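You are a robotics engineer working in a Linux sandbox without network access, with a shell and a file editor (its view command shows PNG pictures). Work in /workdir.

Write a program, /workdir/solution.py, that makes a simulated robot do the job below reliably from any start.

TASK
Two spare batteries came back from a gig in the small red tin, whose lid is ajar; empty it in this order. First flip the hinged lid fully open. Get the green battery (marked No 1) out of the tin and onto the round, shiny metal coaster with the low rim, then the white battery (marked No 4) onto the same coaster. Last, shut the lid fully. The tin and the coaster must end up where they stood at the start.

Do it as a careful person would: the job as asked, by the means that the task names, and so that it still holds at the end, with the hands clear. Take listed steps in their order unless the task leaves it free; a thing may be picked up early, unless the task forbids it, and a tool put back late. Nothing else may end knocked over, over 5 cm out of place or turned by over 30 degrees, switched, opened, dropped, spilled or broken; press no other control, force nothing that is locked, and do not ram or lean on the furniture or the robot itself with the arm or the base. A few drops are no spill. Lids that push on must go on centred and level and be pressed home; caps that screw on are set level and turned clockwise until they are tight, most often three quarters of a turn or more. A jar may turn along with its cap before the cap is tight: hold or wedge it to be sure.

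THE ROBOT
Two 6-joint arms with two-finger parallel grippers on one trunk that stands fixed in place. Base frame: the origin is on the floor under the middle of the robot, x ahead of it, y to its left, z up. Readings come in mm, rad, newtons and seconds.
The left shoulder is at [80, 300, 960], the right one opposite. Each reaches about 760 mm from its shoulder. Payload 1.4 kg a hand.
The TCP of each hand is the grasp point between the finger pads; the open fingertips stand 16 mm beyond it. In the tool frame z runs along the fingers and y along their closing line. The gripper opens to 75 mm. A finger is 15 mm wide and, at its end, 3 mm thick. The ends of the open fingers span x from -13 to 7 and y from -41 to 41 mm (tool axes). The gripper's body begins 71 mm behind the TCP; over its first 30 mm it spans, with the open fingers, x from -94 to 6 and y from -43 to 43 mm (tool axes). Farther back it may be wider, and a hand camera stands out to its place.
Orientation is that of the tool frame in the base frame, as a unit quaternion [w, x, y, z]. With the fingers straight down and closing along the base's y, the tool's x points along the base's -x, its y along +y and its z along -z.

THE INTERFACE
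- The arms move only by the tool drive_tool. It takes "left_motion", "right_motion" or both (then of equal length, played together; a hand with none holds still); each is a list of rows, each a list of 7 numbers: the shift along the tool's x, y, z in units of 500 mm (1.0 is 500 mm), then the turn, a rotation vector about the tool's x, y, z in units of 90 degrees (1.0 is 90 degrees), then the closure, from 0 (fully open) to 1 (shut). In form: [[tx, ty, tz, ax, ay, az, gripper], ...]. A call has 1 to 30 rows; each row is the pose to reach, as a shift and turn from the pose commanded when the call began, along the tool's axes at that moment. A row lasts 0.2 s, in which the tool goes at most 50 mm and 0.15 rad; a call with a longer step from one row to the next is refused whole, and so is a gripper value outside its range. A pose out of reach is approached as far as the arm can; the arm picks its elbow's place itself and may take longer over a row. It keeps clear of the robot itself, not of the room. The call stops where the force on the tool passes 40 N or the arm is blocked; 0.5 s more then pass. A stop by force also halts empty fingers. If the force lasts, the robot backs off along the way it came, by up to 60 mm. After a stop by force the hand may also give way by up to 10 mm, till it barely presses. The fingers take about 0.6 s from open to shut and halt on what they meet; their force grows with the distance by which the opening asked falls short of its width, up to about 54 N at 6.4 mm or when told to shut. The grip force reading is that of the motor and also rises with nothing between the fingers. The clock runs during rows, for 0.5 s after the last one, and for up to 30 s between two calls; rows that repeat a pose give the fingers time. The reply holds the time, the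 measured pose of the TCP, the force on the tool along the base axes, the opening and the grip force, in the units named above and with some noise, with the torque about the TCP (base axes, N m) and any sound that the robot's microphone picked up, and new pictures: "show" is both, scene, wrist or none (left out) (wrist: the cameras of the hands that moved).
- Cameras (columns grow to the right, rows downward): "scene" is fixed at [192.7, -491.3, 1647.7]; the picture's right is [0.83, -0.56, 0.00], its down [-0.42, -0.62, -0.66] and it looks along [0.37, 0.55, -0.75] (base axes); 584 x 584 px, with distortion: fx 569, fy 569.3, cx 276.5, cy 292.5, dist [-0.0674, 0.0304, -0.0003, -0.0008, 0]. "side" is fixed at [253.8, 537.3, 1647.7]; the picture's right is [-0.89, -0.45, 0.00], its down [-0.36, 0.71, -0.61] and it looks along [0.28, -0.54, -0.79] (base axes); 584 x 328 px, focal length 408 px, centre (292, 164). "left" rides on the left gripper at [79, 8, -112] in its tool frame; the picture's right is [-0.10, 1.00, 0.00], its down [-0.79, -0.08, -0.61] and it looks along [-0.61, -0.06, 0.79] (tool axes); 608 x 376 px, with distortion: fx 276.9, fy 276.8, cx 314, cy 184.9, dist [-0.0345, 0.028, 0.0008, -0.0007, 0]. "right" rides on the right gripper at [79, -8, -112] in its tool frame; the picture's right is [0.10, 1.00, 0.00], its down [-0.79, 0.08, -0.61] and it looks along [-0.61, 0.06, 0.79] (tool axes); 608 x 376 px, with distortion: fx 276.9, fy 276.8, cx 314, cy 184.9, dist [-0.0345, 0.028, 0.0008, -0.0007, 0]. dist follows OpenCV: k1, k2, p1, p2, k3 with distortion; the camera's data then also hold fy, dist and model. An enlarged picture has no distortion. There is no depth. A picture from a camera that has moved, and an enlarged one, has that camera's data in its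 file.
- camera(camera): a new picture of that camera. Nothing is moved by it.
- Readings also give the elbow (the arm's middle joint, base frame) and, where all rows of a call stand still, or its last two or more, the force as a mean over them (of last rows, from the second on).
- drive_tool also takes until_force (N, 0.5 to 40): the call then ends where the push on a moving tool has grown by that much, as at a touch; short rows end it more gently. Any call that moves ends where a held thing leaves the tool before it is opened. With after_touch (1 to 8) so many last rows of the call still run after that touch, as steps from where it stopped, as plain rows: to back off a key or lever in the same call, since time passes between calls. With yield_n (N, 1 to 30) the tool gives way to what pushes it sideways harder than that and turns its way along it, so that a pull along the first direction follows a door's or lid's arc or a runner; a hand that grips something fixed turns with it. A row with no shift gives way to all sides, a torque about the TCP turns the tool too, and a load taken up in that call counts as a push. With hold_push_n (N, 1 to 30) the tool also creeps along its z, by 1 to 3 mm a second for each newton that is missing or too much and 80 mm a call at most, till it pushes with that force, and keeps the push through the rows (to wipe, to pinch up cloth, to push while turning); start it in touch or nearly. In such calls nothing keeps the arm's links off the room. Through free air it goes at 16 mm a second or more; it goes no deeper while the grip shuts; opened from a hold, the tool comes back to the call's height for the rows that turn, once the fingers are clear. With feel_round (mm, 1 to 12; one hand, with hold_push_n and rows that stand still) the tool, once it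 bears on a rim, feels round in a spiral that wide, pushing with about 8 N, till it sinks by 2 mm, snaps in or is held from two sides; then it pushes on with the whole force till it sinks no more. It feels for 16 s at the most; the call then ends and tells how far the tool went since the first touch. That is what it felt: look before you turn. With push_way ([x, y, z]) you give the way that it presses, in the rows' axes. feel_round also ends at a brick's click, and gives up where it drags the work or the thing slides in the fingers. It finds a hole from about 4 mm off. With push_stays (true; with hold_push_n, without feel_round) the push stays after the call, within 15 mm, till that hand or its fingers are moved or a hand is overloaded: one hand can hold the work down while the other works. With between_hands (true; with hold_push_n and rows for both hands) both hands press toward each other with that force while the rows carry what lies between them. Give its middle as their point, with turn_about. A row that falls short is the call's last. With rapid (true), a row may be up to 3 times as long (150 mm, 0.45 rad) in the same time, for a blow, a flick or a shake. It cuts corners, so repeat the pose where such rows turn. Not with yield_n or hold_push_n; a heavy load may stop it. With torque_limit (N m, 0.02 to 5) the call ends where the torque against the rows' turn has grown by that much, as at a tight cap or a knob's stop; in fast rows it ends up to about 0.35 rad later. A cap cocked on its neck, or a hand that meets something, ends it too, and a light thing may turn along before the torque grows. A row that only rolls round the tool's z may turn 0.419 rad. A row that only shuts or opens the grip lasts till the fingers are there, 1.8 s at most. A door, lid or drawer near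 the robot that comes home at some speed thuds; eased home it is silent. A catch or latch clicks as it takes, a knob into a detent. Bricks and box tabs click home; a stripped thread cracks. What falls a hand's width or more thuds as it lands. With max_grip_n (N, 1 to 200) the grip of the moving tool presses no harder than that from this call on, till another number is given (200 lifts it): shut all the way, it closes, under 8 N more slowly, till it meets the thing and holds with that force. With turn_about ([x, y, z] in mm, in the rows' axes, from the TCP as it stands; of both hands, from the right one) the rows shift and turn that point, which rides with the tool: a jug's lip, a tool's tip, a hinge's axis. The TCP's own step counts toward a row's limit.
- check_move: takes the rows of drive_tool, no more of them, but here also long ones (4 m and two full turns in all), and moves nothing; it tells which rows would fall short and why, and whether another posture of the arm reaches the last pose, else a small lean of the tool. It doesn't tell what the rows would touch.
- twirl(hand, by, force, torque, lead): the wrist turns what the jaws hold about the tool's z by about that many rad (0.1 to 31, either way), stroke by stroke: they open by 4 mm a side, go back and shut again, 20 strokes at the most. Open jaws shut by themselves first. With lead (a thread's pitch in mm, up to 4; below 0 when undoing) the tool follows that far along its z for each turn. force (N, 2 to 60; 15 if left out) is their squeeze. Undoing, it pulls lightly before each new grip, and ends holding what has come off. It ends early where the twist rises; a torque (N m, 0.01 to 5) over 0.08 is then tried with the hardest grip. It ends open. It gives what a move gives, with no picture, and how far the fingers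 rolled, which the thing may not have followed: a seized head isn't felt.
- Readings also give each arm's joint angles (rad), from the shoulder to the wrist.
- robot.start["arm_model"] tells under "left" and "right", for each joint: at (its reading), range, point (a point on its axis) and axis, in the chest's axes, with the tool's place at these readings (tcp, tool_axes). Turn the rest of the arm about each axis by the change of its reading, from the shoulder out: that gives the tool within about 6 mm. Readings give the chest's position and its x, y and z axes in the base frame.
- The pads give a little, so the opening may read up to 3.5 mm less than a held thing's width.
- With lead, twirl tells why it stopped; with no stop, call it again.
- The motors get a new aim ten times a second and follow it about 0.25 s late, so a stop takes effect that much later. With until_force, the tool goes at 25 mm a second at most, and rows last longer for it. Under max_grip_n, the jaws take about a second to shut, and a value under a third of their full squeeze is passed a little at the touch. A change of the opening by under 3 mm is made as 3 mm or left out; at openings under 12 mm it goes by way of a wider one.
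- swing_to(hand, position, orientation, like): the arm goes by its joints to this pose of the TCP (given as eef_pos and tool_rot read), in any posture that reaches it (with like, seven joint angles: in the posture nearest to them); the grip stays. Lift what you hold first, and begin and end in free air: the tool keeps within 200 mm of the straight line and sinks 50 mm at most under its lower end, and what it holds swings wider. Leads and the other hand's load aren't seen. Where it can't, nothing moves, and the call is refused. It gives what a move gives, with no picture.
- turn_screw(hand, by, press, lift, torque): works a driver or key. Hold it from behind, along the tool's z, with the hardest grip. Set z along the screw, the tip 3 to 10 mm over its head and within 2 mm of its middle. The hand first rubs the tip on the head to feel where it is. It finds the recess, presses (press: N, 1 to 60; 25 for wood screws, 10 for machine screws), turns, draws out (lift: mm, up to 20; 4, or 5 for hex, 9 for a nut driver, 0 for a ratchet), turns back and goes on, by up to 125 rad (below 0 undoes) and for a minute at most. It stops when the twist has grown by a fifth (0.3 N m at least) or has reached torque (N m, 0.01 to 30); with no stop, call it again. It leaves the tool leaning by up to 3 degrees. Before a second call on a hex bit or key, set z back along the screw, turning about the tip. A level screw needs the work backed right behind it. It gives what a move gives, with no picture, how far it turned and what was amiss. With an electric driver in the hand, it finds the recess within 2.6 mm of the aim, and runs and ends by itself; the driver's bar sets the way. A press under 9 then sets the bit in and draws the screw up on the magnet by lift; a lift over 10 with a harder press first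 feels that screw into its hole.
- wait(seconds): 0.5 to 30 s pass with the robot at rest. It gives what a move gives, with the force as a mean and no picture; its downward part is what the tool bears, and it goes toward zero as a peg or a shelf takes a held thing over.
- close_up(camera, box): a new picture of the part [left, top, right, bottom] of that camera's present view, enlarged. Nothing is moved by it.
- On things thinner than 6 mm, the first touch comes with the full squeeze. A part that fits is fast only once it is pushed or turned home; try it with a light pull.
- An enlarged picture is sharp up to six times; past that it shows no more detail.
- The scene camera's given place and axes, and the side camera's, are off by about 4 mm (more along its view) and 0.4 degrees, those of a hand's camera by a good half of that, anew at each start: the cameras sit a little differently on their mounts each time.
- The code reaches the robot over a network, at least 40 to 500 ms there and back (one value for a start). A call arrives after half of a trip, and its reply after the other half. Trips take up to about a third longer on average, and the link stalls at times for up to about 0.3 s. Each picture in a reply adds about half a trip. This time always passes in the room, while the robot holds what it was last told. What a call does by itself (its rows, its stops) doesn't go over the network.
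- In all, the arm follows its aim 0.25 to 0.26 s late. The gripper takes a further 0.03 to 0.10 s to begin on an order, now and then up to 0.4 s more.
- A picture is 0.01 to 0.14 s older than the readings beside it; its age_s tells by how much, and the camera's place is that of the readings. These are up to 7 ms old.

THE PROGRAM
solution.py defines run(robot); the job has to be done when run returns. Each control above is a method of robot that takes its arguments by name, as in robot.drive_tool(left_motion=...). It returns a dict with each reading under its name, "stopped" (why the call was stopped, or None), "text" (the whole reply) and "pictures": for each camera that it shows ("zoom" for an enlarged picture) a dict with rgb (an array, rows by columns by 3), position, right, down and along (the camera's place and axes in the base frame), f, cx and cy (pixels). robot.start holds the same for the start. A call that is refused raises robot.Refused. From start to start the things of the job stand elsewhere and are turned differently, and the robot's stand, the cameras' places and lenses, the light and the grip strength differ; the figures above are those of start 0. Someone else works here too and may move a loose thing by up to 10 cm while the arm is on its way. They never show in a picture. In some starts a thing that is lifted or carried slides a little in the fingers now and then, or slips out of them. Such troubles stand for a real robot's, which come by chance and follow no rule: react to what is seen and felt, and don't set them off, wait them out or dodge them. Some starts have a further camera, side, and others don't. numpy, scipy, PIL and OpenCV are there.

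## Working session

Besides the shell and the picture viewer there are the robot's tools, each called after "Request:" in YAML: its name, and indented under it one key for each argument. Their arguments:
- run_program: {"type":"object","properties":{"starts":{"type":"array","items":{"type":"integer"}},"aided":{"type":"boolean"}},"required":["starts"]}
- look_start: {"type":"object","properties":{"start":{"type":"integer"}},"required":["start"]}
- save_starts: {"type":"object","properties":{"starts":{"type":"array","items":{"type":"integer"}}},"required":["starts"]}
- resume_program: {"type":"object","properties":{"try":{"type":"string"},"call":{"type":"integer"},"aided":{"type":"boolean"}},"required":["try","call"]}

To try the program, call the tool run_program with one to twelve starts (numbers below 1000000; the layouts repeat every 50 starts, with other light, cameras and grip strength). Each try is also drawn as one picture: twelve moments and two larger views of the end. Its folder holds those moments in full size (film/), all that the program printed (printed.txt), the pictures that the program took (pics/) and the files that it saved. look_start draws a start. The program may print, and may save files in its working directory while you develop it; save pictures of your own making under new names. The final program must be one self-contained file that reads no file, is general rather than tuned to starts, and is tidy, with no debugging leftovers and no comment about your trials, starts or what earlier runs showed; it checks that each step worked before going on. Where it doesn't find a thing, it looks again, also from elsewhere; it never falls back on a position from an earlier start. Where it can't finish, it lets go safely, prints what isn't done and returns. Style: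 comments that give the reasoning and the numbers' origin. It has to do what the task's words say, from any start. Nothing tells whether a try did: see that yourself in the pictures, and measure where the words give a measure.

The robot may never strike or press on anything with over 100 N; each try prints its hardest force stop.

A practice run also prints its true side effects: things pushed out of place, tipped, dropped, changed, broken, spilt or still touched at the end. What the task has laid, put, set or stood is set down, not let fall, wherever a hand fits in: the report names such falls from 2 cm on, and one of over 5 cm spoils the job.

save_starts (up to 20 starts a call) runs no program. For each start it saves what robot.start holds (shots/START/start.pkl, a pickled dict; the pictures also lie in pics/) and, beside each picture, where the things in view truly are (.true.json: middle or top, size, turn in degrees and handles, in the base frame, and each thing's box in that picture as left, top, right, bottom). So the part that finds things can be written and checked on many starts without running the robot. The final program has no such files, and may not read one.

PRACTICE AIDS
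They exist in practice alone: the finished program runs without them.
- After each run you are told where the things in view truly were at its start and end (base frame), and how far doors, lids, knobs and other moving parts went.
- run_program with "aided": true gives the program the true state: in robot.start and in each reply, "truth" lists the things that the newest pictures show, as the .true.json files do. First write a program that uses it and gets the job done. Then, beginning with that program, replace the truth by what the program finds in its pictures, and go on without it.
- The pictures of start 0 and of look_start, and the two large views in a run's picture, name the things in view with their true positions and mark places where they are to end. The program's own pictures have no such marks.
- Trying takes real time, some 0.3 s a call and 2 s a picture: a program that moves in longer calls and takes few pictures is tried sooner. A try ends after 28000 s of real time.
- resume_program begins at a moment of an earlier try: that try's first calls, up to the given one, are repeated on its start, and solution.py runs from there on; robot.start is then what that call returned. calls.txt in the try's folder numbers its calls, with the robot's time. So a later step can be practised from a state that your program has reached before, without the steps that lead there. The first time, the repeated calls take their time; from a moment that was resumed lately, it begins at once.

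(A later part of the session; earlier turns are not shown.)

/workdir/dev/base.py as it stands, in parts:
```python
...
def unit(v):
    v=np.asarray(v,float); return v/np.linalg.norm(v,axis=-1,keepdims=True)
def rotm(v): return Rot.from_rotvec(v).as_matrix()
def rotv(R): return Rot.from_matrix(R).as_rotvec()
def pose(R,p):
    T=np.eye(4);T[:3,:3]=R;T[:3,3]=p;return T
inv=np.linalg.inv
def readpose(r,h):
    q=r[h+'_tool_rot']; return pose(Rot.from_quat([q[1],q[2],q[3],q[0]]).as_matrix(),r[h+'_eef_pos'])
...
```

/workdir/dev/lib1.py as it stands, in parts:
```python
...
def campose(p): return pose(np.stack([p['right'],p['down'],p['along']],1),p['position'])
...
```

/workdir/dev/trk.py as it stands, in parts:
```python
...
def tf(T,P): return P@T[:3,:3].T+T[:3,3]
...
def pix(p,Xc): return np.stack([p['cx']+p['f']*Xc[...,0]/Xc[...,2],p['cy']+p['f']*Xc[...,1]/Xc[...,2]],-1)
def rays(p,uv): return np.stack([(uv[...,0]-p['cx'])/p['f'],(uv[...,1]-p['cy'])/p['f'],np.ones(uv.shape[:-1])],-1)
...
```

Request:
run_program:
  starts: [17]

```text
start 17: the program ran to its end; ended at 33 s after 23 calls; force stops 0; side effects: none; picture: runs/007_start17/film.png
truly, at the start (base frame, mm): pick tin lid middle [521.0, 101.0, 971.0], turned to 29.6 degrees (shut 0.0, open 115.0); rechargeable battery middle [508.0, 110.0, 942.0], turned -90.0 degrees; metal coaster middle [522.0, -20.0, 937.0], turned 70.0 degrees; rechargeable battery middle [533.0, 90.0, 942.0], turned -90.0 degrees; desk up key middle [382.0, -546.0, 887.0], slid to -0.0 (shut 0.0, open 2.0); desk down key middle [382.0, -572.0, 887.0], slid to -0.0 (shut 0.0, open 2.0); clear key middle [520.0, 369.0, 946.0], slid to -0.0 (shut 0.0, open 2.0); keypad full stop key middle [520.0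, 388.0, 946.0], slid to -0.0 (shut 0.0, open 2.0); keypad zero key middle [520.0, 416.0, 946.0], slid to -0.0 (shut 0.0, open 2.0); right arrow key middle [520.0, 449.0, 946.0], slid to -0.0 (shut 0.0, open 2.0); down arrow key middle [520.0, 468.0, 946.0], slid to -0.0 (shut 0.0, open 2.0); keypad enter key middle [540.0, 369.0, 947.0], slid to -0.0 (shut 0.0, open 2.0); keypad three key middle [540.0, 388.0, 947.0], slid to -0.0 (shut 0.0, open 2.0); keypad two key middle [540.0, 406.0, 947.0], slid to -0.0 (shut 0.0, open 2.0); left arrow key middle [520.0, 486.0, 946.0], slid to -0.0 (shut 0.0, open 2.0); keypad one key middle [540.0, 425.0, 947.0], slid to -0.0 (shut 0.0, open 2.0)
truly, at the end (base frame, mm): pick tin lid middle [521.0, 101.0, 971.0], turned to 29.6 degrees (shut 0.0, open 115.0); rechargeable battery middle [508.0, 110.0, 942.0], turned -90.0 degrees; metal coaster middle [522.0, -20.0, 937.0], turned 70.0 degrees; rechargeable battery middle [533.0, 90.0, 942.0], turned -90.0 degrees; keypad minus key middle [603.0, 369.0, 951.0], slid to -0.0 (shut 0.0, open 2.0); calculator key middle [619.0, 369.0, 952.0], slid to -0.0 (shut 0.0, open 2.0); keypad plus key middle [582.0, 369.0, 950.0], slid to -0.0 (shut 0.0, open 2.0); keypad equals key middle [561.0, 369.0, 948.0], slid to -0.0 (shut 0.0, open 2.0); keypad enter key middle [540.0, 369.0, 947.0], slid to -0.0 (shut 0.0, open 2.0); keypad multiply key middle [603.0, 388.0, 951.0], slid to -0.0 (shut 0.0, open 2.0); volume up key middle [619.0, 388.0, 952.0], slid to -0.0 (shut 0.0, open 2.0); keypad nine key middle [582.0, 388.0, 950.0], slid to -0.0 (shut 0.0, open 2.0); keypad six key middle [561.0, 388.0, 948.0], slid to -0.0 (shut 0.0, open 2.0); clear key middle [520.0, 369.0, 946.0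], slid to -0.0 (shut 0.0, open 2.0); keypad three key middle [540.0, 388.0, 947.0], slid to -0.0 (shut 0.0, open 2.0); keypad divide key middle [603.0, 406.0, 951.0], slid to -0.0 (shut 0.0, open 2.0)
truly, parts that move: pick tin lid turns from 0 (shut) to 115 (open) degrees: 29.6 at the start, 29.6 to 29.6 on the way, 29.6 at the end; desk up key slides from 0 (shut) to 2 (open) mm: -0 at the start, -0 to -0 on the way, -0 at the end; desk down key slides from 0 (shut) to 2 (open) mm: -0 at the start, -0 to -0 on the way, -0 at the end; clear key slides from 0 (shut) to 2 (open) mm: -0 at the start, -0 to -0 on the way, -0 at the end; keypad full stop key slides from 0 (shut) to 2 (open) mm: -0 at the start, -0 to -0 on the way, -0 at the end; keypad zero key slides from 0 (shut) to 2 (open) mm: -0 at the start, -0 to -0 on the way, -0 at the end; right arrow key slides from 0 (shut) to 2 (open) mm: -0 at the start, -0 to -0 on the way, -0 at the end; down arrow key slides from 0 (shut) to 2 (open) mm: -0 at the start, -0 to -0 on the way, -0 at the end
 -0.44  0.82 -0.24  0.23] dp [-2.1  1.1  3.8] [-6.4, 0.1, -3.2]
0.5 t 12.2 q-q0 [ 0.36 -0.12 -0.63  0.83  0.08  0.45] err [-0.14 -0.62 -0.13  0.33 -0.42 -0.05] dp [-1.92 -2.42  5.76] [-2.1, 0.3, 0.8]
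1 t 13.4 q-q0 [ 0.74  0.38 -0.84  1.04  0.89  0.54] err [-0.26 -0.62  0.16  0.04 -0.11 -0.46] dp [-1.64 -3.06  4.5 ] [-1.9, 0.1, 0.4]
1.5 t 14.6 q-q0 [ 1.33  0.69 -0.75  0.93  1.08  1.33] err [-0.17 -0.81  0.75 -0.57 -0.42 -0.17] dp [-1.15 -2.9   3.83] [-9.2, -0.4, -3.3]
2 t 15.8 q-q0 [ 1.85  1.58 -1.83  1.73  1.53  1.9 ] err [-0.15 -0.42  0.17 -0.27 -0.47 -0.1 ] dp [-0.15 -2.86  3.35] [-2.1, -0.4, -0.4]
2.5 t 17.0 q-q0 [ 2.2   2.11 -2.42  2.28  2.2   2.38] err [-0.3  -0.39  0.08 -0.22 -0.3  -0.12] dp [-0.05 -3.82  3.55] [-9.3, -0.2, -5.5]
2 t 18.2 q-q0 [ 2.    1.99 -2.17  2.    2.01  2.12] err [ 0.   -0.01 -0.17 -0.    0.01  0.12] dp [0.45 0.14 1.15] [-2.6, 0.0, -1.0]
1.5 t 19.4 q-q0 [ 1.55  2.13 -2.52  2.23  1.87  1.98] err [ 0.05  0.63 -1.02  0.73  0.37  0.48] dp [ 0.95  1.9  -0.67] [1.6, 1.1, 0.8]
1 t 20.6 q-q0 [ 1.04  1.61 -1.08  1.3   1.43  1.42] err [ 0.04  0.61 -0.08  0.3   0.43  0.42] dp [ 0.06  1.94 -5.8 ] [5.6, 0.5, 1.8]
0.5 t 21.8 q-q0 [ 0.42  1.27 -0.31  0.71  1.1   0.68] err [-0.08  0.77  0.19  0.21  0.6   0.18] dp [-0.12  1.18 -8.84] [0.3, -0.2, -0.8]
0 t 22.9 q-q0 [ 0.19  0.77 -0.15  0.42  0.21  0.34] err [ 0.19  0.77 -0.15  0.42  0.21  0.34] dp [ 0.2  2.7 -7.1] [9.8, -0.5, 3.9]
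-0.5 t 24.1 q-q0 [-0.53  0.14  0.4  -0.02  0.16 -0.03] err [-0.03  0.64 -0.1   0.48  0.66  0.47] dp [-0.27  2.01 -6.37] [10.8, -0.9, 4.6]
-1 t 25.4 q-q0 [-0.91 -0.41  1.26 -0.9  -0.49 -0.8 ] err [0.09 0.59 0.26 0.1  0.51 0.2 ] dp [ 0.16  2.5  -7.45] [5.2, -0.1, 1.8]
-1.5 t 26.6 q-q0 [-1.41 -0.6   1.45 -1.24 -0.97 -1.25] err [ 0.09  0.9  -0.05  0.26  0.53  0.25] dp [ 0.9   2.47 -8.55] [11.0, -1.0, 4.3]
-1.3 t 27.8 q-q0 [-1.33 -0.56  1.41 -1.2  -0.97 -1.31] err [-0.03  0.74  0.11  0.1   0.33 -0.01] dp [ 0.53  0.58 -7.75] [5.0, 0.1, 1.2]
-1.1 t 28.9 q-q0 [-1.32 -0.58  1.57 -1.24 -0.84 -1.36] err [-0.22  0.52  0.47 -0.14  0.26 -0.26] dp [-0.12 -1.51 -7.65] [-1.0, -0.7, -1.9]
-0.9 t 30.1 q-q0 [-1.12 -0.59  1.1  -1.11 -0.97 -1.22] err [-0.22  0.31  0.2  -0.21 -0.07 -0.32] dp [ 0.34 -2.6  -3.66] [-4.2, -0.5, -2.8]
1.5 t 31.4 q-q0 [ 1.32  0.3  -0.14  0.54  1.23  1.26] err [-0.18 -1.2   1.36 -0.96 -0.27 -0.24] dp [-1.85 -2.6   4.13] [-2.5, 0.7, -0.6]
0 t 32.7 q-q0 [ 0.12  0.35  0.73 -0.19  0.36  0.33] err [ 0.12  0.35  0.73 -0.19  0.36  0.33] dp [-0.5  2.5 -7.7] [6.9, 0.1, 2.5]
```

```bash
cd /workdir; head -6 runs/007_start17/printed.txt | cut -c1-200
```

```text
left go [ 292.7  378.9 1000. ] err [-0.3 -1.6 -4.7] rot [0.  0.5 0. ] F [-4.2, -1.0, -3.7] w 75.0 stop None t 1.6
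left go [ 322.7  378.9 1060. ] err [-1.1 -1.7 -3. ] rot [-0.   1.2  0.2] F [-0.9, -1.8, -3.2] w 75.0 stop None t 3.4
arr t 6.5 q-q0 [ 0.19 -0.25 -0.54  0.97 -0.26  0.26] err [ 0.19 -0.25 -0.54  0.97 -0.26  0.26] dp [-2.3  1.4  3.6] [-11.9, 0.8, -5.7]
wait t 9.4 q-q0 [ 0.15 -0.34 -0.36  0.77 -0.24  0.23] err [ 0.15 -0.34 -0.36  0.77 -0.24  0.23] dp [-2.2  1.1  3.7] [-6.7, 0.9, -2.9]
hold t 11.0 q-q0 [ 0.15 -0.3  -0.44  0.82 -0.24  0.23] err [ 0.15 -0.3  -0.44  0.82 -0.24  0.23] dp [-2.1  1.1  3.8] [-6.4, 0.1, -3.2]
0.5 t 12.2 q-q0 [ 0.36 -0.12 -0.63  0.83  0.08  0.45] err [-0.14 -0.62 -0.13  0.33 -0.42 -0.05] dp [-1.92 -2.42  5.76] [-2.1, 0.3, 0.8]
```

```bash
cd /workdir/dev; cat > fing.py <<'E'
exec(open('base.py').read());exec(open('lib1.py').read());exec(open('trk.py').read())
from PIL import Image
np.set_printoptions(suppress=True,linewidth=200,precision=2)
data,D=pickle.load(open('cal1.pkl','rb'))
HE={}
for h in('left','right'):
    A=np.array([inv(readpose(d['last'],h))@campose(d['p']) for d in data if d['h']==h]);print(h,A[:,:3,3].mean(0),A[:,:3,3].std(0),np.degrees(rotv(A[:,:3,:3]).std(0)))
    sts=[pickle.load(open(f'../shots/{s}/start.pkl','rb')) for s in range(50)]
    A=np.array([inv(readpose(st,h))@campose(st['pictures'][h]) for st in sts]);print(h,A[:,:3,3].mean(0),A[:,:3,3].std(0),np.round(rotv(A[:,:3,:3]).mean(0),4).tolist(),np.degrees(rotv(A[:,:3,:3]).std(0)))
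    HE[h]=pose(rotm(rotv(A[:,:3,:3]).mean(0)),A[:,:3,3].mean(0))
def undist(p):
    K=np.array([[p['f'],0,p['cx']],[0,p['fy'],p['cy']],[0,0,1]]);N=K.copy();N[1,1]=p['f']
    return dict(p,rgb=cv2.undistort(p['rgb'],K,np.array(p['dist']),None,N))
pics=[(h,undist(st['pictures'][h])) for st in sts for h in('left','right')]
# segments: (x, y beyond the inner face, z) pairs
SEG=np.array([[[7,3.1,14],[7,6.9,-10]],[[7,8.8,-16],[7,19.5,-46]],[[-8.5,0,14],[-50,0,-35]],[[6,0.3,16],[6,2.7,16]]],float)
NS=[14,14,16,3]
def pts(SEG):
    P=[];Dv=[];sid=[]
    for s in(-1,1):
        for i,((a,b),n) in enumerate(zip(SEG,NS)):
            X=a+np.linspace(0,1,n)[:,None]*(b-a);X=(X+[0,37.5,0])*[1,s,1];P.append(X);Dv.append(np.tile((b-a)*[1,s,1],(n,1)));sid+=[i]*n
    return np.vstack(P),np.vstack(Dv),np.array(sid)
def grads(p):
    G=cv2.GaussianBlur(np.log(p['rgb'].astype(np.float32)+20),(0,0),0.8)
    return cv2.Sobel(G,-1,1,0)/8,cv2.Sobel(G,-1,0,1)/8
GR=[grads(p) for h,p in pics]
def score(k,SEG,ts):
    h,p=pics[k];P,Dv,sid=pts(SEG);I=inv(HE[h]);Xc=tf(I,P)
    t=unit(pix(p,tf(I,P+Dv*0.01))-pix(p,Xc));uv=pix(p,Xc[None]-ts[:,None]).astype(np.float32)
    gx,gy=[cv2.remap(g,uv[...,0],uv[...,1],cv2.INTER_CUBIC) for g in GR[k]]
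    return np.sqrt(np.linalg.norm(gx*t[:,1:]-gy*t[:,:1],axis=-1)).mean(1)
def grid(a,b): return np.array(list(itertools.product(a,a,b)))
def fitt(k,SEG,t0=None):
    if t0 is None:
        g=grid(np.arange(-6,6.1,0.6),np.arange(-6,6.1,2));t0=g[score(k,SEG,g).argmax()]
    g=t0+grid(np.arange(-0.6,0.61,0.15),np.arange(-1.5,1.6,0.375));s=score(k,SEG,g);return g[s.argmax()],s.max()
ts=np.array([fitt(k,SEG)[0] for k in range(100)])
for it in range(4):
    print('mean',ts[::2].mean(0),ts[1::2].mean(0),'std',ts.std(0))
    for i in range(4):
        for e in((0,),(1,),(0,1)):
            ax=2 if i==3 else 1;ds=np.arange(-1,1.01,0.2);sc=[]
            for d in ds:
                S=SEG.copy();S[i,list(e),ax]+=d;sc.append(sum(score(k,S,ts[k:k+1])[0] for k in range(0,100)))
            SEG[i,list(e),ax]+=ds[np.argmax(sc)]
    r=[fitt(k,SEG,None if it==1 else ts[k]) for k in range(100)];ts=np.array([a for a,b in r]);print(SEG.reshape(4,6),np.mean([b for a,b in r]))
pickle.dump((SEG,ts,HE),open('fing.pkl','wb'))
ims=[]
for hh in('left','right'):
    acc=0
    for k,(h,p) in enumerate(pics):
        if h!=hh:continue
        u,v=np.meshgrid(np.arange(150,480,0.25),np.arange(130,260,0.25));X=rays(p,np.stack([u,v],-1))*148-ts[k];uv=pix(p,X).astype(np.float32)
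        acc=acc+cv2.remap(p['rgb'].astype(np.float32),uv[...,0],uv[...,1],cv2.INTER_CUBIC)/50
    im=np.clip(acc*1.6,0,255).astype(np.uint8)
    for u in (pix(p,tf(inv(HE[hh]),pts(SEG)[0]))-[150,130])*4:cv2.circle(im,(int(u[0]),int(u[1])),1,(0,255,0),-1)
    ims.append(im)
Image.fromarray(np.vstack(ims)).save('../m.png')
E
python3 fing.py
```

```text
left [  79.12    7.91 -112.83] [0.5  0.71 0.37] [0.06 0.1  0.04]
left [  79.38    7.76 -113.  ] [0.42 0.49 0.16] [-0.4963, -0.5472, 1.6018] [0.07 0.09 0.07]
right [  79.4    -7.82 -112.25] [0.28 0.42 0.42] [0.06 0.07 0.05]
right [  79.57   -7.85 -112.36] [0.33 0.32 0.2 ] [-0.5336, -0.4835, 1.4152] [0.07 0.08 0.07]
mean [ 0.25 -1.12  3.  ] [ 0.26 -0.65  2.08] std [1.33 1.36 2.65]
[[  7.    2.1  14.    7.    6.5 -10. ]
 [  7.    8.8 -16.    7.   20.3 -46. ]
 [ -8.5   0.2  14.  -50.    1.  -35. ]
 [  6.    0.3  16.    6.    2.7  16. ]] 0.4968479602179311
mean [ 0.2  -0.98  2.57] [ 0.29 -0.62  2.4 ] std [1.32 1.32 2.43]
[[  7.    2.1  14.    7.    6.5 -10. ]
 [  7.    8.6 -16.    7.   20.7 -46. ]
 [ -8.5  -0.   14.  -50.    1.4 -35. ]
 [  6.    0.3  16.    6.    2.7  15.8]] 0.5111441467208018
mean [ 0.19 -0.9   2.19] [ 0.29 -0.63  2.25] std [1.33 1.29 2.31]
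[[  7.    2.3  14.    7.    6.5 -10. ]
 [  7.    8.4 -16.    7.   20.9 -46. ]
 [ -8.5  -0.2  14.  -50.    1.6 -35. ]
 [  6.    0.3  15.8   6.    2.7  16. ]] 0.5156328131377388
mean [ 0.18 -0.88  2.04] [ 0.29 -0.61  2.1 ] std [1.33 1.29 2.34]
[[  7.    2.3  14.    7.    6.5 -10. ]
 [  7.    8.4 -16.    7.   20.9 -46. ]
 [ -8.5  -0.2  14.  -50.    1.8 -35. ]
 [  6.    0.3  15.8   6.    2.7  16. ]] 0.5165502370046334
```

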